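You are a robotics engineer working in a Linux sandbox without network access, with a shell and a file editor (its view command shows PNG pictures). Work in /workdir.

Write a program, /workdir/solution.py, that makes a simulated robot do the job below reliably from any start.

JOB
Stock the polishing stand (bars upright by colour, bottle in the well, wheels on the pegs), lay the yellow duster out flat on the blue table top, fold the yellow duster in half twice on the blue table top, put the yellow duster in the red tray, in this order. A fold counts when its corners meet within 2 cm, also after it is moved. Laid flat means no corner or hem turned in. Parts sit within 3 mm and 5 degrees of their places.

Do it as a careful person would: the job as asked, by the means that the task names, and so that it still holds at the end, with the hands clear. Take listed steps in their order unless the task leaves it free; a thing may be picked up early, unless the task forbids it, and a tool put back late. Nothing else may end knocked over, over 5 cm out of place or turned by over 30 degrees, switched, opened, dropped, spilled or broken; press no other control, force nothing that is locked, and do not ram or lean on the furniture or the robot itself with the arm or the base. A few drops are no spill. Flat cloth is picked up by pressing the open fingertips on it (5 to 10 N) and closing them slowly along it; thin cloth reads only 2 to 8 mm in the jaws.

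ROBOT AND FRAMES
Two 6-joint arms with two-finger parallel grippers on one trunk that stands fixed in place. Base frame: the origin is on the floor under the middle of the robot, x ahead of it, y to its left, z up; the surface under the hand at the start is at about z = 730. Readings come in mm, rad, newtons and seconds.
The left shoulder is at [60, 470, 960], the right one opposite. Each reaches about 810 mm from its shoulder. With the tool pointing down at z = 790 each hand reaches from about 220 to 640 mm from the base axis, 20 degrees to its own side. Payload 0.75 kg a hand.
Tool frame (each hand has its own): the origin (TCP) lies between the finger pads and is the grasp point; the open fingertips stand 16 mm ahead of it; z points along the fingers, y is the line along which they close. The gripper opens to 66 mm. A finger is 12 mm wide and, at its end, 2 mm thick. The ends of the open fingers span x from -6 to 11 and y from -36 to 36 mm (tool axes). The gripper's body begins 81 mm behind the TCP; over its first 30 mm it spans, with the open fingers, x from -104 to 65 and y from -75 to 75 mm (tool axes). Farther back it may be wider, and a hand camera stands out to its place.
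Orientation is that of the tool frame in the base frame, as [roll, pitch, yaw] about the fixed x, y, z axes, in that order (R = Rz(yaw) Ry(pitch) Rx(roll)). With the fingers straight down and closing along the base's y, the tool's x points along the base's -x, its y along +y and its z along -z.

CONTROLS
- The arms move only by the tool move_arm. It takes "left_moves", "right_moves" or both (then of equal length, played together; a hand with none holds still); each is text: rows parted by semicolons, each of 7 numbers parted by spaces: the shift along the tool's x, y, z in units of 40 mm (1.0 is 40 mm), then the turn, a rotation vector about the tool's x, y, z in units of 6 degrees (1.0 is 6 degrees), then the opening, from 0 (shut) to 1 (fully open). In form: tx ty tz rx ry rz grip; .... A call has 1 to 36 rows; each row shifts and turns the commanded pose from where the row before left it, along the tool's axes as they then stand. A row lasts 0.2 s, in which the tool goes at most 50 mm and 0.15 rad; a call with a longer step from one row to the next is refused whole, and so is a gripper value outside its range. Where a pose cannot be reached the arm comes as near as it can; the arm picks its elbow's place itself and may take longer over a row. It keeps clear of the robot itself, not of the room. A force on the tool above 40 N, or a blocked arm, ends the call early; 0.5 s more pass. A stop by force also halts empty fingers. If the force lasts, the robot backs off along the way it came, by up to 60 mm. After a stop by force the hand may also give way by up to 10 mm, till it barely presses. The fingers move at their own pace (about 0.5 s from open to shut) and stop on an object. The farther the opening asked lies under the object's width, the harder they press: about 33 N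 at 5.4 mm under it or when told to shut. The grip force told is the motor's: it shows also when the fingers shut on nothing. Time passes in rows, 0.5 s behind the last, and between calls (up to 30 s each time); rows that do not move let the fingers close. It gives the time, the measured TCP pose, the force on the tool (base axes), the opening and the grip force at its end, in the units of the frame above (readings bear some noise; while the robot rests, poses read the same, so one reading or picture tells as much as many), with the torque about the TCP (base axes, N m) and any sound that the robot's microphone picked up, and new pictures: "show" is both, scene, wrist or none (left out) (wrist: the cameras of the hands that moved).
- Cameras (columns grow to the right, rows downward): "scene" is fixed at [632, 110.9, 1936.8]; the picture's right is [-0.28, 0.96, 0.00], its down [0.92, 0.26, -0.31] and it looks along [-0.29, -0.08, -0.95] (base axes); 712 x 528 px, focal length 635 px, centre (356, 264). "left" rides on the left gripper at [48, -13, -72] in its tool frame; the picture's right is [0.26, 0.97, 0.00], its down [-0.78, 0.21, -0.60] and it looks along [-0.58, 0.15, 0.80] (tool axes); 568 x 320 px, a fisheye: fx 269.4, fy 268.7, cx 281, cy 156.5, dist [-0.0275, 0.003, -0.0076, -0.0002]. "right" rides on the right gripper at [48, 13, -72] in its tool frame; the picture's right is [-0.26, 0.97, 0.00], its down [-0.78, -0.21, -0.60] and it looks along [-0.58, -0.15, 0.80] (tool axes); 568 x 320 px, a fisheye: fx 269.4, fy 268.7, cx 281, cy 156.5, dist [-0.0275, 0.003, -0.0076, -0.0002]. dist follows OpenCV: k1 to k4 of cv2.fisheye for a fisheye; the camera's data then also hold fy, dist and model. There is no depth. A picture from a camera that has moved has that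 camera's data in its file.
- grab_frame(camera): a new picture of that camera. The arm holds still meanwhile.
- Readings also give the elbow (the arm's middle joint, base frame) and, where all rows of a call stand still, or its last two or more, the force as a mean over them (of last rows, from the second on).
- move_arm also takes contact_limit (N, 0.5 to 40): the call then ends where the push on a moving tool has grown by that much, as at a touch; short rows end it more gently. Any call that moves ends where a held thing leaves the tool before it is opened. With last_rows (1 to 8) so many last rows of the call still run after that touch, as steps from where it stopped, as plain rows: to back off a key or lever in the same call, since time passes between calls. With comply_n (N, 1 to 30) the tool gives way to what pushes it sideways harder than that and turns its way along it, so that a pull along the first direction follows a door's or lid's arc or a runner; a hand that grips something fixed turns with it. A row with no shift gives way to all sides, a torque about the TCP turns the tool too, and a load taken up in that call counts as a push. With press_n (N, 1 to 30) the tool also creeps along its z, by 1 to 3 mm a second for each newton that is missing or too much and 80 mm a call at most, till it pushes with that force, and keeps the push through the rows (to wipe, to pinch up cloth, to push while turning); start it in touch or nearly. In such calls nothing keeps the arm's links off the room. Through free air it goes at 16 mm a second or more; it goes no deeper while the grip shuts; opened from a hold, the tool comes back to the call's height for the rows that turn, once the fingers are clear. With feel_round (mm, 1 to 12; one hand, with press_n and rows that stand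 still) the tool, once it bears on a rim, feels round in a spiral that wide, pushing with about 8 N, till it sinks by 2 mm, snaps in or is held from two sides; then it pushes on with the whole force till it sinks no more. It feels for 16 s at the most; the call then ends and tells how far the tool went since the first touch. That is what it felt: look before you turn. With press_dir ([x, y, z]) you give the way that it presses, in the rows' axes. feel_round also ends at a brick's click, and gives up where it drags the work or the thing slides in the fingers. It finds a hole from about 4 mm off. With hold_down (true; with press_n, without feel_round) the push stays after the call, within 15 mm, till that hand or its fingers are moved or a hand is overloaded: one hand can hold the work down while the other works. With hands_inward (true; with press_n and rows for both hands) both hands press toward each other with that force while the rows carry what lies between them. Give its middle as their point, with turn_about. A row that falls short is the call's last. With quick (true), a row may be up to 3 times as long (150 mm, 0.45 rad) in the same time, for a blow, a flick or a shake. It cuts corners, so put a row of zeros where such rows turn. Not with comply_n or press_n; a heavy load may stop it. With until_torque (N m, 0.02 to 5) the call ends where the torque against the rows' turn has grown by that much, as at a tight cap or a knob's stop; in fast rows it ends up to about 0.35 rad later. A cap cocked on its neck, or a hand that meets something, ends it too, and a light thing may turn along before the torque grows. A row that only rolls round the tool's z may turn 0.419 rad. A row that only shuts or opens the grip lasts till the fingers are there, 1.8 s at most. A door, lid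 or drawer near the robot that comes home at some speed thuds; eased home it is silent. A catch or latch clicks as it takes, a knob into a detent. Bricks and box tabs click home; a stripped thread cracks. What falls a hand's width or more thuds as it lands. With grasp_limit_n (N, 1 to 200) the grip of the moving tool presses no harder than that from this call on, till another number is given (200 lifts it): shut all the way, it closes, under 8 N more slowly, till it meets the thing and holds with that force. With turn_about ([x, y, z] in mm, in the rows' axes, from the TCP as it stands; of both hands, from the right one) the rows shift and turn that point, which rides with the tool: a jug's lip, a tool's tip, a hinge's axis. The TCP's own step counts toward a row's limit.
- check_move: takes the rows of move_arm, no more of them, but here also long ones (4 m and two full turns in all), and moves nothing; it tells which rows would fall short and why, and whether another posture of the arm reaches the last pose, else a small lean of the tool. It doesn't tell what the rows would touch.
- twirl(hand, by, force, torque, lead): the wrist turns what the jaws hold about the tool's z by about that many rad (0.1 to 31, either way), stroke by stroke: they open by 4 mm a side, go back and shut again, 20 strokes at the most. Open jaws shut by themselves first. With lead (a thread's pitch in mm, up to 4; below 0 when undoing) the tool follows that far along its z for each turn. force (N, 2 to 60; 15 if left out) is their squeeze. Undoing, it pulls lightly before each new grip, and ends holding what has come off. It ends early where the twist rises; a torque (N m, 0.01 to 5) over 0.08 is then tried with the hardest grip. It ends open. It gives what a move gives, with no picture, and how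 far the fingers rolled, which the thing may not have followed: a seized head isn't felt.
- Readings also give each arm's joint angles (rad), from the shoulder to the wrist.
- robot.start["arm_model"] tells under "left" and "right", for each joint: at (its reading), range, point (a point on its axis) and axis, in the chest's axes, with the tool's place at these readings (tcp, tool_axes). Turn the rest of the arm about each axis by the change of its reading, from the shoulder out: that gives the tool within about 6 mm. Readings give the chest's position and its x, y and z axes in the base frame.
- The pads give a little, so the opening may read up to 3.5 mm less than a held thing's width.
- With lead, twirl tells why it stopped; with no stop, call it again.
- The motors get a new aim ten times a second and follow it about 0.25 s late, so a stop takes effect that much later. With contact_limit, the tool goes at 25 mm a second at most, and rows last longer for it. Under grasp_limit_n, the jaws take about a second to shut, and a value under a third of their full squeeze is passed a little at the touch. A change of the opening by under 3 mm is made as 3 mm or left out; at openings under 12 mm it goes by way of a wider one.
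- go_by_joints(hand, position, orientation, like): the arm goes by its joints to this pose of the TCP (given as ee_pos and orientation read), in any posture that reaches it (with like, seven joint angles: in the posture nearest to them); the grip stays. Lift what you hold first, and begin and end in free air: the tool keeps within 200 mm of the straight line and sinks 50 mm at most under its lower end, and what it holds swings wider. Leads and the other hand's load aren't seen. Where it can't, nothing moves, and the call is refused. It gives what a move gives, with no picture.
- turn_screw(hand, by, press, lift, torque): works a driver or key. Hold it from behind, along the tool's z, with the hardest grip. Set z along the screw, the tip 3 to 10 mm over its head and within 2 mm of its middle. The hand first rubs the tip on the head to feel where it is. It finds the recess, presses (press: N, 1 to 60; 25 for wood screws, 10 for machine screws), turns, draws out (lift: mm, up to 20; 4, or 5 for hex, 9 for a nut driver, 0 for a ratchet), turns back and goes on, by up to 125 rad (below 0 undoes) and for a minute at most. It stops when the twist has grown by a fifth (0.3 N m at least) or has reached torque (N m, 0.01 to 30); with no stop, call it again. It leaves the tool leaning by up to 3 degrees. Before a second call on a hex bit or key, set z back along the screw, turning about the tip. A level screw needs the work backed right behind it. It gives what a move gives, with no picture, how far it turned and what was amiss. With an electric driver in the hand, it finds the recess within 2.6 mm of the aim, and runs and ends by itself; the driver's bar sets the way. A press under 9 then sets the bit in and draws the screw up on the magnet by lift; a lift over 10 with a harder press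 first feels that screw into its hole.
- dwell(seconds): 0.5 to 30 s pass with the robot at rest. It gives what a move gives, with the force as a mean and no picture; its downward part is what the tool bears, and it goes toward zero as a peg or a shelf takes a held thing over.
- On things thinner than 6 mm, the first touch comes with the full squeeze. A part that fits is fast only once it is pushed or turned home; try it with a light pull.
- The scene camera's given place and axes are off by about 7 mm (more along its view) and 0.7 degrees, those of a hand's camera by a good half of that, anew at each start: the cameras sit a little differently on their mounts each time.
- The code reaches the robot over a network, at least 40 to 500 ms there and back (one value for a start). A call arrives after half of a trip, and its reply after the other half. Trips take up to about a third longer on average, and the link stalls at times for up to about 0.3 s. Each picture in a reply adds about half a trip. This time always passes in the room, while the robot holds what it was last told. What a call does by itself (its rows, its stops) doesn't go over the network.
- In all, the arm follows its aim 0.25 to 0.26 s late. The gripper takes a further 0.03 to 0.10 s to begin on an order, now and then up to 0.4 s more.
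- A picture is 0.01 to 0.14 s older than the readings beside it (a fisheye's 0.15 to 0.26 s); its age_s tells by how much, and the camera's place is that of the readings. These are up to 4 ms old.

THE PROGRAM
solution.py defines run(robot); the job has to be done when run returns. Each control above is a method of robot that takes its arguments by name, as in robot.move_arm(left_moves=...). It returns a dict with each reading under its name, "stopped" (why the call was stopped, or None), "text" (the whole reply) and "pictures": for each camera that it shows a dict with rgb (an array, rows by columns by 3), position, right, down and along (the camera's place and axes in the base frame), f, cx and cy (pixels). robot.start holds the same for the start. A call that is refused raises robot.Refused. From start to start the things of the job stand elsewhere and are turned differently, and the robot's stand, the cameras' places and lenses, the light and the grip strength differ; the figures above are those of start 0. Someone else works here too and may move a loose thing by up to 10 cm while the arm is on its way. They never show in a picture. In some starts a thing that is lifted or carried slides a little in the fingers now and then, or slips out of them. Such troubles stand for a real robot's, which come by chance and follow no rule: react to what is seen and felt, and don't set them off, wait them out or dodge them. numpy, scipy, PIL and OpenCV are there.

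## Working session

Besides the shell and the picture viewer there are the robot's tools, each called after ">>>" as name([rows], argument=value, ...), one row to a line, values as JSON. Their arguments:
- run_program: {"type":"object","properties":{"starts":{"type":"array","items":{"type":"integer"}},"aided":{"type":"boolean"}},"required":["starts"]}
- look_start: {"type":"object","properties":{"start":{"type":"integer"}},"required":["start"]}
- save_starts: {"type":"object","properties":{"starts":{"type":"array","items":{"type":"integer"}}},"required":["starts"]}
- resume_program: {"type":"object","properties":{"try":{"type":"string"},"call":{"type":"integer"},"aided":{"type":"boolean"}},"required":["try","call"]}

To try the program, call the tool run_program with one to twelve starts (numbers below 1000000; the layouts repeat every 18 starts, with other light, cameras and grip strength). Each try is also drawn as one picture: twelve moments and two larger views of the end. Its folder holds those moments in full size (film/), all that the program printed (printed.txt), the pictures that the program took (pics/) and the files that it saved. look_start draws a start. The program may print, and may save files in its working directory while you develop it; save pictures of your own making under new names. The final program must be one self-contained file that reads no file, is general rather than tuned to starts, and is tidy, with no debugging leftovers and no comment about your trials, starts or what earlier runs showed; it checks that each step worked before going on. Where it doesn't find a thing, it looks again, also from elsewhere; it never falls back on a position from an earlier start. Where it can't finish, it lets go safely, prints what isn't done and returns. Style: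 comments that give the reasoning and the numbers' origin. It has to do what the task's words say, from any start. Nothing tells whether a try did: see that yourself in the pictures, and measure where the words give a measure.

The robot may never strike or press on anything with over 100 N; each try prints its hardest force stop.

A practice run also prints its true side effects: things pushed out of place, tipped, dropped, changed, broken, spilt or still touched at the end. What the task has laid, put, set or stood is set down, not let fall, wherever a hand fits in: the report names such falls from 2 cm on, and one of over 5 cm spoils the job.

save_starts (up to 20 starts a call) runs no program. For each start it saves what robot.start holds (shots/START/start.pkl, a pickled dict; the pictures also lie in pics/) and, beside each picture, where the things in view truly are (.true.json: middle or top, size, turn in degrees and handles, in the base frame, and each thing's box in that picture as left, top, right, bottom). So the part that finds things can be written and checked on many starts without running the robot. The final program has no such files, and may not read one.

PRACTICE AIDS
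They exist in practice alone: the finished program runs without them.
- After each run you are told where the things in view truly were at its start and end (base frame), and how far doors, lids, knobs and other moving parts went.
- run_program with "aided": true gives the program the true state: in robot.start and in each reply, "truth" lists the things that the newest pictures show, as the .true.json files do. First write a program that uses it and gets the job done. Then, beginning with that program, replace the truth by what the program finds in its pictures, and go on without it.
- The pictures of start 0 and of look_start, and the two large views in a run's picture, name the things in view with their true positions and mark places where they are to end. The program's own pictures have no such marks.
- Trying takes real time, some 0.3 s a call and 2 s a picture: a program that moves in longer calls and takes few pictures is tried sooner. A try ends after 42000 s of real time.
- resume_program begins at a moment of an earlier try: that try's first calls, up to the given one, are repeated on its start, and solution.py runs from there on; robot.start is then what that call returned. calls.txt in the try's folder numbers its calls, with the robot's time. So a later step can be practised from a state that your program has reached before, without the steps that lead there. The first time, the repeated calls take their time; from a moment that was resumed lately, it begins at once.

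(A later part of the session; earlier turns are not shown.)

```bash
cd /workdir && cat src/70_duster.py src/80_fold.py dev/debug.py dev/main_f1.py
```

```text
# ---------------------------------------------------------------- spreading the duster
#
# The duster keeps a crease wherever it is bent back sharply. So a corner that may be turned in is never
# pinched, and the piece in the jaws, which can't turn over, always goes in front when the duster is laid.

X, Y = np.eye(2)
# A hem is pinched with one finger on the bare table, so that no strip is left over that could turn under.
HEM_DEPTH, HEM_END = SPAN / 2 - 3.5, 15.0
HANG = SIDE - 14                        # of the duster below two such pinches
TIP_DEPTH, TIP_SPAN = 70.0, 50.0        # a tip that may be anything is pinched this far in
TRAIL = SIDE * 2 ** 0.5 - TIP_DEPTH     # what hangs below such a pinch
ANY_TURN = range(-90, 90, 18)
LONG_GRIP = 185.0
TOE = 15 * DEG                          # bows the hanging duster so that its lower corners point away from the robot


class Spreader(Pincher):
    true_hem = X                        # the direction from the hem that the last lay left free, into the duster

    @property
    def lane(self):
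        """From where to where along y the table is free between stand and tray."""
        return self.stand(box_points(*STAND_BOX))[:, 1].max(), self.tray(TRAY)[:, 1].min()

    @property
    def bed(self):
        """The middle of the duster's place: in that lane, as near as platform and table allow."""
        near = max(PLATFORM_X + 84, self.table.p[0] - TABLE_HALF[0] + 20)
        # The right arm runs out of reach when the table stands far to the left, so keep to the stand's side.
        return np.array([near + SIDE / 2, min(self.lane[0] + SIDE / 2 + 34, np.mean(self.lane))])

    @property
    def farthest(self):
        """How far ahead the fingertips may go, for the rails on the wall."""
        return self.table.p[0] + TABLE_HALF[0] - 46

    def duster(self, height=2.0):
        """The duster's outline in a new picture from above."""
        for _ in range(3):
            view = self.look()
            cloth = cloth_in(view, height)
            if cloth:
                self.find_tray(view)
                return cloth
        raise Lost

    def within_reach(self, middle, apart, toe=0.0):
        """Whether both hands, side by side, can hold the duster so far apart about this point."""
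        columns, body = self.obstacles(), hand_points(8)
        return all(any(arm.room(pose) > 0.08 and columns.clearance(pose(body)) > 10 and pose(HAND_BODY)[:, 2].min() > TABLE_Z + 15
                       for pose in reaching(arm, middle + side * apart / 2 * np.r_[Y, 0], -side * np.pi / 2,
                                            least_lean(apart), self.rolls[arm.name] - side * toe))
                   for arm, side in zip(self.arms, (1, -1)))

    def hem_grip(self, cloth, hem, exact, deeper=0.0, away=False):
        """Both hands' poses as far apart on a hem as they can get, or None. With the hands side by side the
        hem faces the robot, or else `away` from it. An `exact` grip has both corners with the ridges along the hem."""
        stations = [HEM_END, hem.length - HEM_END]
        if not exact:
            stations += [station for trim in (20, 45, 70) for station in (HEM_END + trim, hem.length - HEM_END - trim)
                         if hem.length - trim > LONG_GRIP + 2 * HEM_END]
        options, grips = {}, []
        for arm, station in itertools.product(self.arms, stations):
            at_corner = station < 30 or hem.whole and station > hem.length - 30
            spot = cloth.nearest(hem.start + station * hem.way) + (HEM_DEPTH + deeper) * hem.inward
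            turns = (-10, 0, 10) if exact else (-10, 0, 10, 80, 90, 100) if at_corner else (-20, -10, 0, 10, 20, 70, 90, 110)
            options[arm, station] = self.pinch_options(arm, spot, hem.way, turns, SPAN)
        for left, right in itertools.permutations(stations, 2):
            if (abs(left - right) > min(LONG_GRIP, hem.length - 2 * HEM_END - 1)
                    and (cross(hem.inward, hem.way) * (left - right) < 0) == away):
                pair = self.best_pair(options[self.left, left], options[self.right, right])
                if pair:
                    grips.append((pair[0] - abs(left - right) / 20, *pair[1:]))
        return min(grips, key=lambda grip: grip[0])[1:] if grips else None

    def take_hem(self, hem, grip):
        """Pinch a hem. Returns how far apart to hold the hands, the y for their middle that keeps the duster
        in its lane, and how long it hangs."""
        note("HEM", hem.start, hem.end, hem.chance, hem.doubt)
        apart = self.pinch_both(*grip) - 5
        spare = max(0.0, SIDE - 2 * HEM_END - apart)        # of the held hem, beyond the second hand
        corner_right = norm(tips(self.right)[:2] - hem.start) < hem.length / 2
        self.true_hem = X if spare > 0.8 * SIDE or hem.whole else Y if corner_right else -Y
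        return apart, self.bed[1] - spare * (0.45 if corner_right else 0.0), np.hypot(HANG, 0.7 * spare)

    def fling(self, points, apart, toe=0.0):
        """Lift what both hands hold to the first of the points, take it through the others and let go."""
        here, start = (tips(self.left) + tips(self.right))[:2] / 2, points[0]
        via = at((2 * here + start[:2]) / 3, 0.5 * (start[2] - TABLE_Z))
        self.carry_both([via, start - 45 * UP, start], apart, toe=toe, fling=points[1:])
        cloth_truth(self, "laid")
        self.let_go(*self.arms)

    def lay_back(self, hem, grip):
        """Take the duster by a hem that faces the robot, and lay it on its place from the far edge to the near one."""
        apart, y, length = self.take_hem(hem, grip)
        end, toe = np.array([self.bed[0] - SIDE / 2 + 18, y]), TOE * (apart > LONG_GRIP)
        run = min(265.0, self.farthest - 70 - end[0])
        while run > 200 and not self.within_reach(at(end + run * X, length + 40), apart, toe):
            run -= 5
        note("run", run, apart)
        self.fling(flinging(end, X, run - 230, run, length), apart, toe)

    def lay_forward(self, hem, grip, away):
        """Take the duster by a hem and lay it so that the opposite hem lies before the robot.

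        If the held hem faces the robot, this turns the duster over, and that hem is laid back on top of it.
        """
        apart, y, length = self.take_hem(hem, grip)
        end = np.array([self.bed[0] + SIDE / 2, y])
        start = max(0.0, end[0] - self.farthest + 30)
        while start < 80 and not self.within_reach(at(end - start * X, length + 40), apart):
            start += 5
        points = flinging(end, -X, start, 205, length)
        limit = end[0] - (0 if away else 95)
        while len(points) > 5 and not (points[-1][0] <= limit and self.within_reach(points[-1], apart)
                                       and self.within_reach(at(points[-1], 14), apart) | (not away)):
            points.pop()
        x, height = points[-1][0], points[-1][2] - TABLE_Z
        rest = [(x, 14)] if away else [(x, 0.7 * height), (x - 20, 0.4 * height), (x - 55, 26), (x - 80, 13)]
        note("run", start, apart, x, height)
        if height > 14:
            points += list(paced([points[-1], *(at((x, y), height) for x, height in rest)], 24))[1:]
        self.true_hem = X
        self.fling(points, apart)

    def facing(self, cloth, hem):
        """The turn, and the place for the duster's middle, that bring a hem before both hands; or None."""
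        angle = -angle_of(hem.inward)
        outline, ends = ((points - cloth.middle) @ rot_z(angle)[:2, :2].T for points in (cloth.outline, np.array([hem.start, hem.end])))
        near = self.bed[0] - SIDE / 2 + 8 if hem.length > LONG_GRIP else PLATFORM_X + 135     # close hands lean apart
        goal = np.array([min(near - ends[0, 0], self.farthest + 10 - outline[:, 0].max()), self.lane[0] + 28 - outline[:, 1].min()])
        reach = norm(goal + ends - self.right.shoulder[:2]).min()
        fits = goal[1] + outline[:, 1].max() < self.lane[1] + 10 and reach < 665 and abs(angle) < 75 * DEG    # more crumples it
        return (angle, goal) if fits and (abs(angle) > 10 * DEG or norm(goal - cloth.middle) > 12) else None

    def slide(self, cloth, angle, goal):
        """Press both open fingertips on the duster's middle, and turn and shift it on the table."""
        arm, parts = self.left, eased(max(abs(angle) / 0.1, norm(goal - cloth.middle) / 8))
        heading = bearing(arm, (goal + cloth.middle) / 2) - angle / 2
        for lean in np.arange(0, 37, 9) * DEG:
            path = [tips_at(at(cloth.middle + part * (goal - cloth.middle), 0), heading + part * angle, lean) for part in [0, *parts]]
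            if min(arm.room(pose) for pose in [hovering(path[0], 75), *path]) > 0.02:
                break
        note("SLIDE", angle / DEG, cloth.middle, goal)
        self.touch(arm, path[0], FULL_OPEN, 4)
        self.stroke(arm, [pose.raised(tips(arm)[2] - TABLE_Z) for pose in path[1:]], FULL_OPEN, 4)
        self.go(arm, hovering(arm.pose, FLIGHT), speed=15)
        self.true_hem = X

    def trail(self, cloth, variant):
        """Hang the duster from a point near one of its tips, which untangles it, and lay it out from there."""
        corners = sorted(cloth.corners(), key=lambda corner: -norm(corner.point - cloth.middle) - 60 * corner.chance)
        # It folds most easily along its threads, and those run with the hems.
        spots = [(corner.inside(TIP_DEPTH), -corner.inward, corner.legs if corner.clean else [corner.inward, left_of(corner.inward)])
                 for corner in corners[:3]] + [(cloth.middle, X, [X, Y])]
        spots = spots[variant % len(spots):] + spots
        for arm, (spot, out, ways) in itertools.product(self.arms, spots):
            options = [option for way in ways for option in self.pinch_options(arm, spot, way, (-10, 0, 10), TIP_SPAN)]
            if options:
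                break
        # The tip is to go in front, and the wrist has to be able to turn it there.
        turn = self.trail_course() - angle_of(out)
        pose = min(options, key=lambda option: option[0] + abs(wrap(heading_of(option[1]) + turn + 45 * DEG)), default=(0, None))[1]
        self.pinch(arm, pose, TIP_SPAN)
        if arm is self.left:
            self.lay_trail(-45 * DEG + np.clip(wrap(heading_of(pose) + turn + 45 * DEG), -0.8, 0.8))
        else:                           # only fetch it
            self.carry(arm, [tips(arm) + 380 * UP, at(self.bed - (60, 60), 380)])

    def trail_course(self):
        return max(42 * DEG, np.arccos(min(1.0, (self.farthest - 75 - PLATFORM_X - 130) / TRAIL)))

    def lay_trail(self, heading):
        """Lay what the left hand holds from the near right to the far left. What hangs lowest is always one of
        the duster's own corners, and that comes to lie before both hands."""
        arm, way = self.left, rot_z(self.trail_course())[:2, 0]
        end = np.array([PLATFORM_X + 130, self.bed[1] - 145]) + TRAIL * way
        start, *points = flinging(end, -way, TRAIL - 240, TRAIL - 10, TRAIL + 15)
        self.carry(arm, [at(tips(arm), max(200, tips(arm)[2] - TABLE_Z)), start - 40 * UP, start], heading, fling=points)
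        self.let_go(arm)
        self.true_hem = X

    def iron(self, cloth, corners):
        """Open corners that are turned onto the duster: one fingertip pins it, the other strokes outward."""
        middle = cloth.quad().mean(0)
        for corner in corners:
            out, short = unit(corner - middle), norm(cloth.nearest(corner) - corner)
            pin = corner - (2 * short + 17) * out           # the corner's tip lies twice as far in as its fold
            options = [(*option, arm) for arm in self.arms
                       for option in self.pinch_options(arm, pin + 25 * out, left_of(out), (-30, -15, 0, 15, 30), 64)]
            note("IRON", corner, short, len(options))
            if options:
                _, pose, arm = min(options, key=lambda option: option[0])
                way = pose.R[:, 1] * np.sign(pose.R[:2, 1] @ out)
                R = rot(2.5 * DEG * np.cross(way, UP)) @ pose.R      # so that the pinning finger bears the load
                self.touch(arm, Pose(at(pin + 10 * out, 0) - 10 * way - R @ PINCH, R), 14, 5)
                widths = np.arange(19, 65, 5.0)
                self.stroke(arm, [arm.pose.moved(way * (width - 14) / 2) for width in widths], widths, 5)
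                self.go(arm, hovering(arm.pose, FLIGHT), speed=15)
                self.park(arm)

    def put_down(self, arm):
        """Lay what one hand holds on the duster's place, clear of stand and tray, and let go."""
        end = self.bed - (SIDE / 2 - 30, 95)
        try:
            if holding(arm) and tips(arm)[2] > TABLE_Z + 60:
                if arm is self.left:
                    return self.lay_trail(None)
                self.carry(arm, [at(end + step * X, height) for step, height in ((190, 300), (120, 220), (20, 60), (0, 12))],
                           heading_of(arm.pose))
        except Lost:
            pass
        self.let_go(arm)

    def release(self):
        """Put down whatever the hands hold, and take them out of the picture. The left has more reach and goes last."""
        if holding(self.left) and self.right.width < 16:
            self.let_go(self.right)
            self.park(self.right)
        for arm in sorted(self.arms, key=holding):
            if arm.width < 16:
                self.put_down(arm)
            self.park(arm)

    def next_move(self, cloth, done):
        """A letter for the move that the duster needs next, and that move. `done` has the letters so far:
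        Trail, Walk along a part of a hem, Lay by a whole hem, Forward, Over, Iron, Rotate, and ! where one failed."""
        failures = done[-6:].count("!")
        lays = "".join(letter for letter in done.split("T")[-1] if letter in "WLFO!")
        share, deeper = cloth.area / SIDE ** 2, 3.0 * (failures % 3)
        # A duster that lies double passes for a smaller one, and a lay by its corners only clamps the layers.
        if not done or done.endswith("L") and share < 0.74 or len(lays) >= (4 if share < 0.6 else 12):
            return "T", lambda: self.trail(cloth, failures)
        stubborn = lays.endswith("LL") and share > 0.8
        if (share > 0.85 or lays.endswith(("O", "F"))) and not done.endswith("II"):
            # Corners that were held end on top. Those that trailed end below, where ironing only sets the crease.
            corners = [corner for corner, short in zip(cloth.quad(), cloth.shortfalls()) if BLUNT <= short < 45
                       and (corner[0] < cloth.middle[0] or stubborn and "O" in lays)]
            if corners and not done.endswith("I") or corners and lays.endswith("O"):
                return "I", lambda: self.iron(cloth, corners)
        hems = [hem for hem in cloth.hems() if hem.chance > 0.2 and (lays or not hem.whole or hem.doubt < 3)]
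        if lays and share < (0.93 if lays.endswith("W") else 0.8):
            hems = [hem for hem in hems if hem.inward @ self.true_hem > 0.5] or hems
        for whole in (True, False):
            chosen = sorted((hem for hem in hems if hem.whole == whole), key=lambda hem: max(hem.doubt, 2.5)
                            - min(hem.length, SIDE - 10) / 12 - hem.inward @ self.true_hem - hem.chance)
            for hem in chosen:
                for away, exact in itertools.product((False, True), (True, False) if whole else (False,)):
                    grip = self.hem_grip(cloth, hem, exact, deeper, away) if whole or not away else None
                    if grip and (away or whole and stubborn):
                        return "F" if away else "O", lambda: self.lay_forward(hem, grip, away)
                    if grip:
                        return "L" if whole else "W", lambda: self.lay_back(hem, grip)
                    move = self.facing(cloth, hem) if whole and not exact and hem.inward[0] > 0.8 and not done.endswith("R") else None
                    if move:
                        return "R", lambda: self.slide(cloth, *move)
        for hem in chosen if not done.endswith("RR") else ():
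            move = self.facing(cloth, hem)
            if move:
                return "R", lambda: self.slide(cloth, *move)
        return "T", lambda: self.trail(cloth, failures)

    def spread(self, rounds=40):
        """Lay the duster out flat. Returns its outline.

        Trailed, it shows a corner with a stretch of its hems. Held there and at a point of one hem, it hangs
        with that corner's other hem free, and so that shows whole when it is laid. By that it is laid out.
        """
        done = ""
        for _ in range(rounds):
            try:
                cloth = self.duster()
                cloth_truth(self, "SPREAD?")
                note("RECT", cloth.frame()[2], cloth.shortfalls(), cloth.area ** .5, [(round(float(k.doubt), 1), round(float(k.chance), 1)) for k in cloth.corners() if k.doubt < 4.5],
                     [(round(h.length), h.whole) for h in cloth.hems()])
                self.done = done
                checkpoint(self)
                if cloth.flat():
                    return cloth
                letter, move = self.next_move(cloth, done)
                done += letter
                note("DOING", done)
                move()
            except Lost:
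                done += "!"
                note("LOST", done, [l.split(", in ")[1] for l in traceback.format_exc().split("\n") if ", in " in l][1:])
            self.release()
        raise Failed("the duster is not laid out flat")
# ---------------------------------------------------------------- folding, and the tray

INSET = 24.0                            # the first fold's line is pinched this far in from the side hems
HALF_HANG = SIDE / 2 - 11               # of the halves below the pinch


class Folder(Spreader):
    """Folds by pinching the fold's own line: lifted there, the halves hang side by side and are laid down as one."""

    def fold_across(self, cloth):
        """The first fold: both hands take the middles of the side hems, and the far half ends on top."""
        middle, ahead, _ = cloth.frame()
        across = left_of(ahead)
        middle, width = cloth.chord(middle, across)
        spots = {arm: cloth.chord(middle + side * (width / 2 - INSET) * across, ahead)[0] for arm, side in zip(self.arms, (1, -1))}
        note("spots", *spots.values())
        pair = self.best_pair(*(self.pinch_options(arm, spot, across, (0,), SPAN) for arm, spot in spots.items()))
        if not pair:
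            raise Lost
        apart = self.pinch_both(*pair[1:])
        cloth_truth(self, "pinched!")
        end, run = self.bed - (SIDE / 2 - 45) * X, HALF_HANG + 70
        self.carry_both([at(middle, 150), at(end + (run - 10) * X, 160), at(end + run * X, HALF_HANG + 8)], apart, 15)
        cloth_truth(self, "hung!")
        self.carry_both([at(end + (run - step) * X, height) for step, height in laying(run, HALF_HANG)], apart, 17)
        cloth_truth(self, "laid")
        self.let_go(*self.arms)

    def fold_along(self, cloth):
        """The second fold: the left hand takes the strip's middle, and its right half ends on top."""
        arm = self.left
        middle, ahead, _ = cloth.frame()
        across = left_of(ahead)
        spot = cloth.chord(middle + 20 * ahead, across, 35)[0] - 20 * ahead - 3 * across
        note("spot", spot)
        self.pinch(arm, self.pinch_pose(arm, spot, ahead))
        cloth_truth(self, "pinched!")
        end, run = np.array([spot[0] + 10, self.bed[1] + 110]), HALF_HANG + 70
        self.carry(arm, [at(spot, 150), at(end - (run - 10) * Y, 160), at(end - run * Y, HALF_HANG + 8)], 0.0, 15)
        cloth_truth(self, "hung!")
        self.carry(arm, [at(end - (run - step) * Y, height + 2) for step, height in laying(run, HALF_HANG)], 0.0, 17)
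        cloth_truth(self, "laid")
        self.let_go(arm)

    def into_tray(self, cloth):
        """Take the packet by its folded edge and lay it in the tray.

        A pinch from above would get the top layer only. So one finger pins all the layers and stays,
        while the other comes from the bare table and turns the edge up against it.
        """
        arm, span, inset = self.left, 60.0, 32.0
        middle, ahead, _ = cloth.frame()
        across = left_of(ahead)
        middle, length = cloth.chord(middle, across, 30)
        pose = self.pinch_pose(arm, middle + (length / 2 - inset + span / 2) * across, ahead, span=span)
        self.pinch(arm, pose, span, -0.45 * span * across)
        cloth_truth(self, "pinched!")
        way = self.tray.R[:2, 1]
        end = self.tray.p[:2] + 50 * way
        self.carry(arm, [at(tips(arm)[:2] - 20 * across, 100), at(tips(arm)[:2] - 40 * across, 180),
                         at(end - 150 * way, 180)], self.tray.yaw, 15)
        cloth_truth(self, "hung!")
        self.carry(arm, [at(end - step * way, height) for step, height in ((130, 157), (97, 107), (37, 67), (18, 30), (0, 14))],
                   self.tray.yaw, 15)
        self.let_go(arm)
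import pickle, time, traceback
np.set_printoptions(suppress=True, precision=1, linewidth=220)
_OUT = open('out.txt', 'w')
_STATE = {'n': 0, 't': 0, 'log': [], 'w0': time.time()}
def note(*words):
    print('[%d %.0fs %.0fw]' % (_STATE['n'], _STATE['t'], time.time() - _STATE['w0']), *[('%.2f' % w if isinstance(w, float) else w) for w in words], file=_OUT, flush=True)
class Spy:
    def __init__(s, robot): s.r = robot; s.start = robot.start; s.Refused = robot.Refused; s.truth = robot.start.get('truth')
    def __getattr__(s, name):
        def call(**k):
            r = getattr(s.r, name)(**k); _STATE['n'] += 1; _STATE['t'] = r.get('time', _STATE['t'])
            if r.get('truth'): s.truth = r['truth']
            s.last = r
            if r.get('stopped'): note('STOP', r['stopped'][:70])
            ex = [l for l in r['text'].split('\n') if not l.startswith(('time', 'left_', 'right_', 'chest', 'left joints', 'right joints', 'taken', 'stopped', 'stops so far'))]
            if ex: note('TEXT', ' / '.join(ex)[:200])
            return r
        return call
_look = World.look
def _spy_look(self, arm=None):
    v = _look(self, arm)
    d = dict(rgb=v.rgb.astype(np.uint8), lens=v.lens.__dict__, p=v.pose.p, R=v.pose.R, clear=np.packbits(v.clear), ref=v.reference, name=arm.name if arm else 'scene',
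             truth=getattr(self.robot, 'truth', None), hands={a.name: (a.pose.p, a.pose.R, a.width) for a in self.arms}, given={k: self.given[k] + self.errors[k] for k in ('stand', 'table') if k in self.given})
    pickle.dump(d, open('v%03d.pkl' % _STATE['n'], 'wb'))
    v.number = _STATE['n']
    return v
World.look = _spy_look
def save_world(w, f='world.pkl'):
    pickle.dump(dict(errors=w.errors, given={k: (v.p, v.R) if isinstance(v, Pose) else v for k, v in w.given.items()}, refs=w.references), open(f, 'wb'))
class _P(pickle.Pickler):
    def persistent_id(s, o):
        if isinstance(o, Pose): return ('Pose', o.p, o.R)
        if isinstance(o, Part): return ('Part', o.colour, o.pose.p, o.pose.R)
        if isinstance(o, Arm): return ('Arm', o.name)
        if isinstance(o, (View, Matches, Spy)): return ('none',)
        return None
def checkpoint(w, tag=''):
    note('CHECKPOINT', tag)
    d = {k: v for k, v in w.__dict__.items() if k not in ('robot', 'sightings', 'left', 'right', 'arms')}
    _P(open('ck%03d.pkl' % _STATE['n'], 'wb')).dump(dict(w=d, arms={a.name: a.__dict__ for a in w.arms}, n=_STATE['n'], truth=w.robot.truth))
def restore(cls, robot, path):
    w = cls.__new__(cls); w.robot = Spy(robot); w.left = Arm.__new__(Arm); w.right = Arm.__new__(Arm); w.arms = (w.left, w.right); w.sightings = []
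    class U(pickle.Unpickler):
        def persistent_load(s, i): return Pose(i[1], i[2]) if i[0] == 'Pose' else getattr(w, i[1]) if i[0] == 'Arm' else Part(i[1], Pose(i[2], i[3])) if i[0] == 'Part' else None
    d = U(open(path, 'rb')).load(); w.__dict__.update(d['w'])
    for k, v in d['arms'].items(): getattr(w, k).__dict__.update(v)
    _STATE['n'] = d['n']
    if not w.robot.truth: w.robot.truth = d['truth']
    return w
def resumed(robot):
    """The checkpoint, of those named in dev/resume.txt, that fits the state in which this run begins."""
    if robot.start['time'] < 0.5: return None
    class U(pickle.Unpickler):
        def persistent_load(s, i): return i
    def miss(path):
        d = U(open(path, 'rb')).load()
        return sum(norm(d['arms'][n]['read_pose'][1] - robot.start[n + '_ee_pos']) for n in ('left', 'right'))
    paths = ['/workdir/runs/' + l.strip() for l in open('/workdir/dev/resume.txt') if l.strip()]
    best = min(paths, key=miss); note('resumed', best, miss(best))
    return best
def true(w, name): return [t for t in (w.robot.truth or []) if t['name'] == name]
def cloth_truth(w, tag=''):
    if tag in ('tent', 'sheet', 'laid') or tag.endswith('!'): w.look()
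    t = true(w, 'yellow duster')
    if not t: note(tag, 'no cloth truth'); return None
    c = np.array(t[0]['own_corners']); c[:, 2] -= 730
    note(tag, 'CLOTH', c.astype(int).tolist(), 'sides', np.round(norm(c - np.roll(c, -1, 0))).astype(int).tolist(), 'top', t[0]['top_z'] - 730, 'open', t[0].get('lies_open'))
    return c
def run(robot):
    path = resumed(robot)
    w = restore(Folder, robot, path) if path else Folder(Spy(robot))
    try:
        if not path:
            w.calibrate(); w.stock(); note('STOCKED'); checkpoint(w)
        note('bed', w.bed)
        cloth = w.spread(13); note('FLAT')
        for step in (w.fold_across, w.fold_along, w.into_tray):
            step(cloth); w.release()
            cloth, c = report(w, step.__name__); note('GAPS', gaps(c), cloth.frame())
            if step != w.into_tray:
                m, ahead, size = cloth.frame()
                for sy in (1, -1): peek(w, w.left, m + size[0] / 2 * ahead + sy * size[1] / 2 * left_of(ahead), -30, 0)
                w.park()
    except Exception:
        note(traceback.format_exc())
```

```bash
cd /workdir && ls runs | tail -30 | tr '\n' ' '; cat dev/fk.sh; cat dev/resume.txt; ls runs/072*/ | tr '\n' ' '; dev/fk.sh 072; tail -3 runs/072*/calls.txt | cut -c1-200; wc -l runs/072*/calls.txt
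```

```text
045_start8 046_start0 047_start0 048_start0 049_start0 050_start0 051_start0 052_start0 053_start0 054_start0 055_start0 056_start0 057_start0 058_start0 059_start0 060_start0 061_start0 062_start0 063_start0 064_start0 065_start0 066_start0 067_start0 068_start0 069_start0 070_start0 071_start0 072_start0 073_start0 074_start0 #!/bin/sh
for r in "$@"; do for d in /workdir/runs/$r*; do echo == ${d##*/}; grep -v "CHECKPOINT\|RECT\|File\|\^\|~\|pressed\|spot\|resumed\|\] start" $d/out.txt | sed -E 's/^\[([0-9]+) [^]]*\]/\1/; s/ +/ /g; s/, /,/g; s/CLOTH //; s/sides \[[^]]*\]//; s/open .*//; s/pinched (left|right) \[[^]]*\] \[[^]]*\]/\1 w/; s/m,a,s=c.frame.*w.park\(\);//' | tr -d "'" | cut -c1-150; done; done
013_start0/ck199.pkl
013_start1/ck179.pkl
013_start3/ck207.pkl
013_start7/ck196.pkl
016_start0/ck229.pkl
019_start4/ck218.pkl
020_start4/ck240.pkl
021_start4/ck274.pkl
021_start4/ck260.pkl
030_start0/ck269.pkl
039_start16/ck318.pkl
039_start16/ck276.pkl
039_start4/ck320.pkl
045_start0/ck280.pkl
045_start0/ck260.pkl
045_start12/ck276.pkl
042_start16/ck360.pkl
calls.txt ck278.pkl film film.png out.txt pics printed.txt solution.py v261.pkl v278.pkl == 072_start0
260 JOB c=fold1(w,cloth); c=fold2(w,c,**FL)
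266 left w 2.90
271 right w 2.90
278 = fold1 [[442,-68,6],[443,-61,12],[448,227,4],[442,229,1]] top 18.00 {10: 9,32: 7} [148. 295.]
283 left w 0.00
283 Traceback (most recent call last):
 exec(job,globals(),dict(w=w,cloth=cloth))
 scoop(w,arm,end,-across,span,out,tilts,still,widths=widths); cloth_truth(w,pinched!)
 w.stroke(arm,path,widths,force); note(pinched,arm.name,arm.pose.p - first.p,arm.force,arm.width); w.check_hold(arm)
 raise Lost
<run_path>.Lost

281 666.8 s move_arm
282 669.0 s move_arm
283 672.8 s move_arm
283 runs/072_start0/calls.txt
```

```bash
cd /workdir && cat src/30_world.py src/45_room.py
```

```text
# ---------------------------------------------------------------- the fixed things and calibration

# The stand in its own frame (middle of the plate, on the table), measured in close pictures of it.
PLATE_HALF, PLATE_TOP, RACK_TOP, PEG_TOP = (62.0, 130.0), 8.0, 26.5, 38.0
STAND_BOX = (-62.0, 62.0, -130.0, 130.0, 0.0, RACK_TOP)
RACK = (11.3, 62.3, -70.5, 130.4)
POCKETS = [(36.7, 28.0 + 60.1 * k) for k in (-1, 0, 1)]
TAG_X, TAG_HALF = (13.7, 21.4), 17.0
WELL, WELL_RADIUS = (35.0, -100.0), 23.0
PEGS = [(-25.0, 85.2 * k) for k in (1, 0, -1)]
BAR_COLOURS = ("blue", "green", "brown")


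def stand_edges():
    (x, y), z = PLATE_HALF, PLATE_TOP
    edges = [edge_line((-x, -y, z), (-x, y, z), (1, 0, 0), RED),
             edge_line((-x, -y, z), (10, -y, z), (0, 1, 0), RED),
             edge_line((-x, y, z), (5, y, z), (0, -1, 0), RED),
             edge_box(*RACK, RACK_TOP, RED, 1),
             edge_ring((*WELL, RACK_TOP - 0.6), WELL_RADIUS, RED, 1),
             edge_ring((WELL[0] - 0.2, WELL[1], RACK_TOP - 0.6), 16.8, RED, -1)]
    for px, py in POCKETS:
        edges.append(edge_box(*TAG_X, py - TAG_HALF, py + TAG_HALF, RACK_TOP, (0.5, 0.2, 0.3), -1, 2.5))
        # The far wall's chamfer is bright, so that edge shows 1.6 mm short of the opening's.
        edges.append(edge_box(px - 12.6, px + 10.7, py - 19.0, py + 19.0, RACK_TOP, GREEN, -1))
    return np.vstack(edges)


def table_edges():
    """The near edge and both ends of the blue top; the far edge lies in the wall's shade."""
    x, y = TABLE_HALF - 0.7             # the rim is a little rounded
    return np.vstack([edge_line((-x, -y, 0), (-x, y, 0), (1, 0, 0), BLUISH, 10),
                      edge_line((-x, -y, 0), (x, -y, 0), (0, 1, 0), BLUE, 10),
                      edge_line((-x, y, 0), (x, y, 0), (0, -1, 0), BLUE, 10)])


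def fingertip_edges(width):
    """The outline of both fingertips as the hand camera sees it, in the tool frame."""
    edges = []
    for side in (-1, 1):
        near, far = np.array([8.2, side * width / 2, TIP]), np.array([-1.4, side * width / 2, TIP])
        edges += [edge_line(near, far, (0, -side, 0), LIGHT, 0.8),
                  edge_line(near + (0, side * 0.5, 0), near + (1.4, side * 9.0, -14), (0, 0, 1), LIGHT, 1.2),
                  edge_line(far, far + (-2.1, 0, -14), (0, -side, 0), LIGHT, 1.2)]
    return np.vstack(edges)


STAND_EDGES, TABLE_EDGES = stand_edges(), table_edges()


def finger_bodies(width):
    """Corner points of two convex bodies that hold the fingers, in the tool frame."""
    return [np.array([(x, side * (width / 2 + y), z) for z, xs, ys in
                      ((TIP, (-2, 9), (0, 2)), (-35, (-11, 16), (0, 36)), (-62, (-16, 24), (0, 46)))
                      for x in xs for y in ys]) for side in (-1, 1)]


def box_points(x0, x1, y0, y1, z0, z1):
    return np.array(list(itertools.product((x0, x1), (y0, y1), (z0, z1))), float)


def arm_bodies(arm):
    """Corner points of convex bodies that hold an arm, in the base frame."""
    elbow, wrist = arm.joints_at(arm.q)
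    cube, pose = box_points(-55, 55, -55, 55, -55, 55), arm.pose
    return [np.vstack([cube + arm.shoulder, cube + elbow]), np.vstack([cube + elbow, cube + wrist]),
            pose(box_points(-115, 70, -80, 80, -200, -60)), *(pose(body) for body in finger_bodies(arm.width))]


class World(Mover):
    """The robot with what its cameras have learnt about its own errors and the fixed things.

    The joints' readings are off by a constant angle each, and every camera sits a little off its
    given place. All of these are fitted together to the edges of the stand and of the table.
    """

    # How far each unknown may be expected to be off: a little over what the robot's description gives.
    SPREAD = {"scene": [6.0, 6.0, 12.0] + [0.7 * DEG] * 3, "stand": [50.0, 50.0, 0.2], "table": [50.0, 50.0, 0.2]}
    for hand in ("left", "right"):
        SPREAD[hand] = [0.7 * DEG] * 3 + [3 * DEG] * 3
        SPREAD[hand + " mount"] = [4.0, 4.0, 6.0] + [0.3 * DEG] * 3

    def __init__(self, robot):
        super().__init__(robot)
        self.errors = {name: np.zeros(len(spread)) for name, spread in self.SPREAD.items()}
        pictures = robot.start["pictures"]
        self.given = {"scene": given_pose(pictures["scene"])}
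        for arm in self.arms:
            self.given[arm.name] = arm.read_pose.inv() * given_pose(pictures[arm.name])
        self.sightings, self.references = [], {}
        self.tag_votes = np.zeros((len(POCKETS), len(BAR_COLOURS)))

    def mount(self, arm, errors=None):
        """The hand camera in the tool frame."""
        error = (errors or self.errors)[arm.name + " mount"]
        return self.given[arm.name].moved(error[:3], error[3:])

    def camera_pose(self, arm, read_q, errors):
        if arm is None:
            return self.given["scene"].moved(errors["scene"][:3], errors["scene"][3:])
        return arm.forward(read_q + errors[arm.name]) * self.mount(arm, errors)

    def thing_pose(self, name, errors=None):
        return on_table(*(self.given[name] + (errors or self.errors)[name]))

    @property
    def stand(self):
        return self.thing_pose("stand")

    @property
    def table(self):
        return self.thing_pose("table")

    def look(self, arm=None):
        """A new picture from an arm's camera, or from the scene camera."""
        name = arm.name if arm else "scene"
        picture = self.robot.grab_frame(camera=name)["pictures"][name]
        read_q = arm.read_q if arm else None
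        view = View(picture, self.camera_pose(arm, read_q, self.errors))
        view.arm, view.read_q = arm, read_q
        if arm:
            rows, columns = np.indices(view.clear.shape)
            view.clear = np.hypot(columns - view.lens.centre[0], rows - view.lens.centre[1]) < 265   # the lens's rim
            for body in finger_bodies(arm.width):
                view.cover(arm.pose(body), 3)
        else:
            for body in arm_bodies(self.left) + arm_bodies(self.right):
                view.cover(body, 0)
            view.cover(box_points(-240, PLATFORM_X, -590, 590, PLATFORM_Z - 60, PLATFORM_Z), 0)
        if name not in self.references:
            self.references[name] = view.table_chroma(self.over_table(view.spots(), -10))
        view.reference = self.references[name]
        return view

    def over_table(self, points, margin=0.0):
        """Which points lie over the blue top, widened by `margin`; till that is found, right ahead."""
        if "table" not in self.given:
            return (np.abs(points[..., :2] - (450, 100)) < (200, 400)).all(-1)
        return (np.abs(self.table.inv()(points)[..., :2]) < TABLE_HALF + margin).all(-1)

    def seen_from(self, view, thing, errors=None):
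        """The camera's pose in a thing's frame."""
        errors = errors or self.errors
        if thing == "fingers":
            return self.mount(view.arm, errors)
        return self.thing_pose(thing, errors).inv() * self.camera_pose(view.arm, view.read_q, errors)

    def adjust(self, scale=0.6):
        """Fit all errors to all sightings."""
        names = list(self.SPREAD)
        spread = np.concatenate([self.SPREAD[name] for name in names])
        cuts = np.cumsum([len(self.SPREAD[name]) for name in names])[:-1]

        def residuals(x):
            errors = dict(zip(names, np.split(x, cuts)))
            # Neighbouring samples share their errors, so each counts for less than its own 0.3 px.
            return np.concatenate([x / spread] + [
                softened(matches.misses(self.seen_from(matches.view, thing, errors)), scale) * 0.7
                for thing, matches in self.sightings])

        x = least_squares(residuals, np.concatenate([self.errors[name] for name in names]),
                          x_scale=spread, max_nfev=12).x
        self.errors = dict(zip(names, np.split(x, cuts)))
        for arm in self.arms:
            arm.offset = self.errors[arm.name]

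    def sight_stand(self, view, search):
        """Match the stand's edges, from a camera whose direction may be `search` off. True if found."""
        guess = self.seen_from(view, "stand")
        steps = np.arange(-search, search + 1e-6, 0.8 * DEG) if search else [0.0]
        rolls = (-3 * DEG, 0.0, 3 * DEG) if search else [0.0]
        trials = [guess * Pose(R=rot(turn)) for turn in itertools.product(steps, steps, rolls)]
        trials.sort(key=lambda pose: -edge_score(view, pose, STAND_EDGES[::2]))
        fits = []
        for trial in trials[:4]:
            x, hits, sought = fit_edges(view, STAND_EDGES, lambda x: trial.moved(x[:3], x[3:]),
                                        [10.0] * 3 + [0.05] * 3, (6, 4, 3, 2))
            fits.append((hits, sought, trial.moved(x[:3], x[3:])))
        hits, sought, pose = max(fits, key=lambda fit: fit[0])
        note("stand seen", view.arm.name, hits, sought)
        if hits < max(50, 0.5 * sought):
            return False
        self.sightings.append(("stand", Matches(view, pose, STAND_EDGES, 2)))
        for k, (_, y) in enumerate(POCKETS):
            pixels = view.project([(np.mean(TAG_X), y + dy, RACK_TOP) for dy in range(-12, 13, 4)], pose)
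            columns, rows = np.rint(pixels[view.shows(pixels)]).astype(int).T
            self.tag_votes[k] += [view.painted(colour)[rows, columns].sum() for colour in BAR_COLOURS]
        return True

    def sight_fingers(self, views):
        """Match the fingertips' outline, which ties the camera's mount to the jaws.

        In the mean of several pictures the dark fingers stay sharp and all else blurs to grey.
        """
        arm = views[0].arm
        mean = View(dict(views[0].picture, rgb=np.mean([view.rgb for view in views], 0)), views[0].pose)
        mean.arm = arm
        edges, guess = fingertip_edges(arm.width), self.given[arm.name]
        trials = [guess.moved(shift) for shift in itertools.product(range(-10, 11), range(-8, 9), range(-12, 13, 4))]
        trial = max(trials, key=lambda pose: edge_score(mean, pose, edges[::2]))
        x, hits, sought = fit_edges(mean, edges, trial.moved, [3.0] * 3, (6, 4, 3, 2))
        note("fingers seen", arm.name, hits, sought, trial.moved(x).p - guess.p)
        if hits > 0.5 * sought:
            self.sightings += 2 * [("fingers", Matches(mean, trial.moved(x), edges, 2))]

    def sight_table(self, view, reach):
        matches = Matches(view, self.seen_from(view, "table"), TABLE_EDGES, reach)
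        self.sightings.append(("table", matches))

    def park(self, *arms):
        """Beside the shoulders the hands hide nothing of the table from above."""
        paths = {}
        for arm in arms or self.arms:
            outward = np.sign(arm.shoulder[1])
            goal = Pose(arm.shoulder + (215, outward * 170, 10), hand_turn(outward * 20 * DEG))
            if norm(arm.pose.p - goal.p) > 40:
                paths[arm] = arm.swing(goal)
        if paths:
            self.play(paths)

    def find_table_and_stand(self, view):
        """First places of both in the scene camera's picture. True if they are found."""
        def best_of(edges, trials, blur):
            return max(trials, key=lambda t: edge_score(view, on_table(*t).inv() * view.pose, edges, blur))

        blue = blobs((norm(view.chroma - view.reference) < 0.09) & view.clear, 5000)
        if not blue:
            return False
        spots = view.lift(mask_pixels(grown(blue[0], -2)), 0)[:, :2]
        middle = np.percentile(spots, (1, 99), axis=0).mean(0)
        trials = itertools.product(middle[0] + np.arange(-60, 61, 10), middle[1] + np.arange(-100, 101, 10),
                                   np.arange(-8, 9, 2) * DEG)
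        self.given["table"] = np.array(best_of(TABLE_EDGES[::2], trials, 3.0))

        grey = blobs(grown(grown(view.painted("grey") & self.over_table(view.spots(), -15), -2), 2), 1500)
        if not grey:
            return False
        middle = np.median(view.lift(mask_pixels(grey[0]), 12), 0)
        trials = itertools.product(middle[0] + np.arange(-18, 19, 6), middle[1] + np.arange(-18, 19, 6),
                                   np.arange(-180, 180, 4) * DEG)
        self.given["stand"] = np.array(best_of(STAND_EDGES[::3], trials, 2.0))
        for reach in (6, 4, 2, 2):
            self.sightings = [("stand", Matches(view, self.seen_from(view, "stand"), STAND_EDGES, reach))]
            self.sight_table(view, 2 * reach)
            self.adjust(reach / 4)
        matches = self.sightings[0][1]
        note("scene stand", matches.hits(self.seen_from(view, "stand")), matches.sought, self.stand.p, self.table.p)
        return matches.hits(self.seen_from(view, "stand")) > 0.45 * matches.sought

    def viewpoint(self, arm, target, yaw, lean, lowest=150.0):
        """The nearest pose in reach whose camera has `target` in the free part of its picture."""
        R = hand_turn(yaw, lean)
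        sight = R @ unit(np.array([-0.4, -0.08 * np.sign(self.given[arm.name].p[1]), 0.92]))
        for distance in range(150, 560, 20):
            pose = Pose(target - distance * sight - R @ self.given[arm.name].p, R)
            if (pose.p[2] > TABLE_Z + lowest and arm.room(pose) > 0.03 and pose.p[0] > PLATFORM_X + 60
                    and pose.p[0] < self.table.p[0] + TABLE_HALF[0] - 150):
                return pose
        return None

    def calibrate(self):
        self.park()
        if not any(self.find_table_and_stand(self.look()) for _ in range(3)):
            raise Failed("the stand and the table were not found")
        # Views of the stand that differ in heading and lean separate the joints' errors;
        # views along the table's edges carry the fit into the rest of the left arm's work space.
        plans = {self.right: [(0, 0), (50, 10), (-45, 0), (80, 25), (10, -20), (25, 30)],
                 self.left: [(-55, 20), (-85, 30), (-30, 35), (-110, 20), (-65, 40)]}
        for arm, turns in plans.items():
            views, seen = [], 0
            for yaw, lean in turns:
                pose = self.viewpoint(arm, self.stand.p, yaw * DEG, lean * DEG)
                if pose is None or seen == 4:
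                    continue
                self.play({arm: arm.swing(pose)})
                views.append(self.look(arm))
                if self.sight_stand(views[-1], 2.4 * DEG if seen else 8.8 * DEG):
                    seen += 1
                    self.adjust()
            if not seen:
                raise Failed("the %s hand's camera did not find the stand" % arm.name)
            for spot, yaw in (((-170, -50), -130), ((-150, 330), 70)) if arm is self.left else (((-170, -250), 120),):
                pose = self.viewpoint(arm, self.table((*spot, 0)), yaw * DEG, 0.0)
                if pose is not None:
                    self.play({arm: arm.swing(pose)})
                    views.append(self.look(arm))
            self.park(arm)
            self.sight_fingers(views)
            earlier = list(self.sightings)
            for reach in (8, 4, 2):
                self.sightings = list(earlier)
                for view in views:
                    self.sight_table(view, reach)
                self.adjust(max(0.6, reach / 4))


def note(*words):
    pass


cloth_truth = checkpoint = note
# ---------------------------------------------------------------- keeping the hand clear

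TIP_X = 3.4                             # the middle of the fingertips along the tool's x
FLIGHT = 105.0                          # over the table; the tallest thing, the bottle in its well, is 86


def spaced(*ranges):
    return np.array(list(itertools.product(*(np.linspace(a, b, int((b - a) / 14) + 2) if b > a else [a]
                                             for a, b in ranges))))


# The gripper's body as described, and a box round the camera.
HAND_BODY = np.vstack([spaced((-104, 65), (-75, 75), (-81, -81)), spaced((30, 72), (-34, 34), (-61, -61)),
                       spaced((72, 72), (-34, 34), (-110, -75)), spaced((65, 65), (-75, 75), (-125, -95)),
                       spaced((-104, -104), (-40, 40), (-125, -95)), spaced((45, 45), (-40, 40), (-200, -140))])


def hand_points(width):
    """Points on the hand in the tool frame. The fingers widen and thicken from their tips on."""
    fingers = [(x, side * (width / 2 + out), TIP - up) for up in range(0, 76, 6) for side in (-1, 1)
               for x in (-1.4 - 0.19 * up, 8.2 + 0.15 * up) for out in (0.0, 2 + 0.6 * up)]
    return np.vstack([fingers, HAND_BODY])


class Columns:
    """Obstacles as upright columns: (pose, half sizes, rounding, top over the table) each."""

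    def __init__(self, columns):
        self.middles = np.array([pose.p[:2] for pose, *_ in columns])
        self.turns = np.exp(-1j * np.array([pose.yaw for pose, *_ in columns]))
        self.halves, self.radii, self.tops = (np.array([column[k] for column in columns], float) for k in (1, 2, 3))

    def clearance(self, points):
        local = ((points[:, None, :2] - self.middles) @ (1, 1j)) * self.turns
        dx, dy = np.abs(local.real) - self.halves[:, 0], np.abs(local.imag) - self.halves[:, 1]
        aside = np.hypot(dx.clip(0), dy.clip(0)) + np.maximum(dx, dy).clip(None, 0) - self.radii
        over = points[:, 2:] - TABLE_Z - self.tops
        return (np.hypot(aside.clip(0), over.clip(0)) + np.maximum(aside, over).clip(None, 0)).min()


class Pilot(Finder):
    """Moves the hands between the things."""

    def obstacles(self, but=None):
        stand = self.stand
        columns = [(on_table(PLATFORM_X - 500, 0), (500, 590), 0, PLATFORM_Z - TABLE_Z),
                   (self.table * Pose((TABLE_HALF[0] + 470, 0, 0)), (500, 2000), 0, 2000),    # the wall's rails
                   (stand * Pose((np.mean(RACK[:2]), np.mean(RACK[2:]), 0)),
                    (np.ptp(RACK[:2]) / 2, np.ptp(RACK[2:]) / 2), 0, RACK_TOP),
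                   (stand * Pose((*WELL, 0)), (0, 0), WELL_RADIUS, RACK_TOP)]
        columns += [(stand * Pose((*peg, 0)), (0, 0), 5, PEG_TOP) for peg in PEGS]
        columns += [(self.tray * Pose(R=rot_z(k * np.pi / 2)) * Pose((TRAY_HALF - 3, 0, 0)), (3, TRAY_HALF), 0, TRAY_RIM)
                    for k in range(4)]
        for part in self.loose + self.seated:
            if part is but:
                continue
            top = part.points[:, 2].max() - TABLE_Z
            if part.upright and part.kind != "bar":
                columns.append((part.pose, (0, 0), SHAPES[part.kind][:, 0].max(), top))
            else:
                (x, y), size, angle = cv2.minAreaRect(part.points[:, :2].astype(np.float32))
                columns.append((on_table(x, y, angle * DEG), np.divide(size, 2), 0, top))
        return Columns(columns)

    def fly(self, arm, goal, load=np.zeros((0, 3)), opening=None, but=None):
        """Swing to a goal, by the lowest arc that keeps the hand and its load (tool frame) clear."""
        columns, here = self.obstacles(but), arm.pose
        points = np.vstack([hand_points(max(arm.width, opening or 0)), load])
        enough = min(15.0, columns.clearance(here(points)) - 3, columns.clearance(goal(points)) - 3)
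        ways = []
        for height in (0, FLIGHT + 10, FLIGHT + 50, FLIGHT + 100):
            a, b = (pose.raised(max(0.0, TABLE_Z + height - pose(points)[:, 2].min())) for pose in (here, goal))
            path = (line(here, a) if a.p[2] > here.p[2] else []) + arm.swing(b, a)
            path += line(b, goal) if b.p[2] > goal.p[2] else []
            ways.append((min(columns.clearance(pose(points)) for pose in path), path))
            if ways[-1][0] > enough:
                break
        return self.play({arm: max(ways, key=lambda way: way[0])[1]}, None if opening is None else {arm: opening})
```

```bash
cd /workdir && echo "072_start0/ck278.pkl" >> dev/resume.txt && python3 - <<'E'
import re
s=open('dev/main_k2.py').read()
s=s.replace("def side_look(","""V = dict(span=64, out=6., tilts=3., still=0.9)
def views(w, cloth, side=1):
    m, ahead, size = cloth.frame(); spot = m + size[0] / 2 * ahead * 0.6 + side * size[1] / 2 * left_of(ahead) * 0.7
    for yaw, lean in ((-60, 20), (0, 30)): peek(w, w.left, spot, yaw, lean, 45)
    w.park()
def side_look(""")
open('dev/main_k2.py','w').write(s)
E
cat > dev/queue.txt <<'E'
c=fold2(w,cloth,t=56,low=18,pitch=20,free=(40,20,6),**V); views(w,c)
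E
./b.sh main_k2; cat dev/raw.py
```

```text
"""python3 dev/raw.py cols scale run:nums : raw pictures (scene cropped round the cloth)"""
import sys; sys.path.insert(0,'/workdir/dev')
from off import *
ims=[];labels=[]
for a in sys.argv[3:]:
    run,nums=a.split(':'); d=glob.glob('/workdir/runs/%s*'%run)[0]
    fs=sorted(glob.glob(d+'/v*.pkl')) if nums=='all' else [d+'/v%03d.pkl'%int(n) for n in nums.split(',')]
    for f in fs:
        v=load(f); labels.append(run+' '+f[-7:-4]); im=img(v)
        for t in v.truth or []:
            if t['name']=='yellow duster':
                for k,c in enumerate(t['own_corners']):
                    u=v.project(np.array(c)); dots(im,u,r=2); cv2.putText(im,str(k),(int(u[0])+4,int(u[1])-3),0,.4,(255,0,255),1)
        if v.name=='scene':
            tx,ty=v.d['given']['table'][:2]; u=v.project(np.array([380,ty,800.])).astype(int)
            x0=int(np.clip(u[0]-190,0,712-380)); y0=int(np.clip(u[1]-107,0,528-214)); im=cv2.resize(im[y0:y0+214,x0:x0+380],(568,320),interpolation=cv2.INTER_CUBIC)
        ims.append(im)
show(ims,int(sys.argv[1]),float(sys.argv[2]),labels)
```

>>> resume_program(try="072_start0", call=278, aided=true)

```text
start 0: the program ran to its end; ended at 702 s after 18 calls; force stops 0; side effects: none; picture: runs/075_start0/film.png
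truly, at the start (base frame, mm): compound bar middle [380.0, -221.0, 766.0], turned -118.0 degrees; compound bar middle [386.0, -277.0, 766.0], turned 44.0 degrees; compound bar middle [316.0, 28.0, 766.0], turned 109.0 degrees; felt wheel middle [332.0, -69.0, 739.0], turned 58.0 degrees; felt wheel middle [305.0, -216.0, 739.0], turned 76.0 degrees; felt wheel middle [303.0, -331.0, 739.0], turned 110.0 degrees; polish bottle middle [433.0, -381.0, 770.0], turned -48.0 degrees; yellow duster middle [505.0, 97.0, 750.0], its own corners [[527.0, 59.0, 731.0], [508.0, -37.0, 733.0], [458.0, 104.0, 799.0], [561.0, 197.0, 731.0]], 30% lying open; blue table top top [493.0, 80.0, 730.0], turned 90.0 degrees; red tray top [450.0, 375.0, 734.0], turned 90.0 degrees; red tray middle [450.0, 375.0, 742.0], turned -90.0 degrees
truly, at the end (base frame, mm): compound bar middle [562.0, -142.0, 774.0], turned -91.0 degrees; compound bar middle [563.0, -201.0, 774.0], turned 90.0 degrees; compound bar middle [563.0, -263.0, 774.0], turned 90.0 degrees; felt wheel middle [500.0, -146.0, 747.0], turned 20.0 degrees; felt wheel middle [500.0, -314.0, 747.0], turned 47.0 degrees; felt wheel middle [500.0, -230.0, 747.0], turned 88.0 degrees; polish bottle middle [561.0, -330.0, 778.0], turned -1.0 degrees; yellow duster middle [375.0, 163.0, 735.0], its own corners [[436.0, 159.0, 753.0], [442.0, 231.0, 735.0], [442.0, 237.0, 734.0], [437.0, 239.0, 731.0]], 26% lying open; blue table top top [493.0, 80.0, 730.0], turned 90.0 degrees; red tray top [450.0, 375.0, 734.0], turned 90.0 degrees; brown spares box left lid wing middle [332.0, -685.0, 731.0], turned to 0.0 degrees (shut 90.0, open 0.0); white tray middle [192.0, 682.0, 740.0], turned 0.0 degrees; brown spares box lid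 middle [428.0, -688.0, 731.0], turned to 0.0 degrees (shut 90.0, open 0.0); brown spares box lid flap middle [428.0, -587.0, 731.0], turned to 0.0 degrees (shut 90.0, open 0.0); brown spares box left back ear middle [322.0, -795.0, 731.0], turned to 0.0 degrees (shut 90.0, open 0.0); brown spares box back wall middle [428.0, -795.0, 731.0], turned to -0.0 degrees (shut 90.0, open 0.0)
truly, parts that move: brown spares box left lid wing turns from 90 (shut) to 0 (open) degrees: 0 at the start, 0 to 0 on the way, 0 at the end; brown spares box lid flap turns from 90 (shut) to 0 (open) degrees: 0 at the start, 0 to 0 on the way, 0 at the end; brown spares box lid turns from 90 (shut) to 0 (open) degrees: 0 at the start, 0 to 0 on the way, 0 at the end; brown spares box left back ear turns from 90 (shut) to 0 (open) degrees: 0 at the start, 0 to 0 on the way, 0 at the end; brown spares box back wall turns from 90 (shut) to 0 (open) degrees: -0 at the start, -0 to -0 on the way, -0 at the end; brown spares box right lid wing turns from 90 (shut) to 0 (open) degrees: 0 at the start, 0 to 0 on the way, 0 at the end
```

```bash
cd /workdir && dev/fk.sh 075; python3 dev/raw.py 2 1.3 075:all
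```

```text
== 075_start0
278 JOB c=fold2(w,cloth,t=56,low=18,pitch=20,free=(40,20,6),**V); views(w,c)
284 left w 4.00
285 pinched! [[422,-78,2],[425,-68,9],[446,214,4],[440,215,1]]  top 27.00 
285 room 0.17 [ 3.5 3.2 -8.8]
287 laid [[420,129,8],[432,144,20],[441,235,6],[436,238,1]]  top 31.00 
291 = fold2 [[436,159,23],[442,231,5],[442,237,4],[437,239,1]] top 30.00 {10: 74,20: 81,21: 6,30: 83,31: 10,32: 6} [150. 149.]
```

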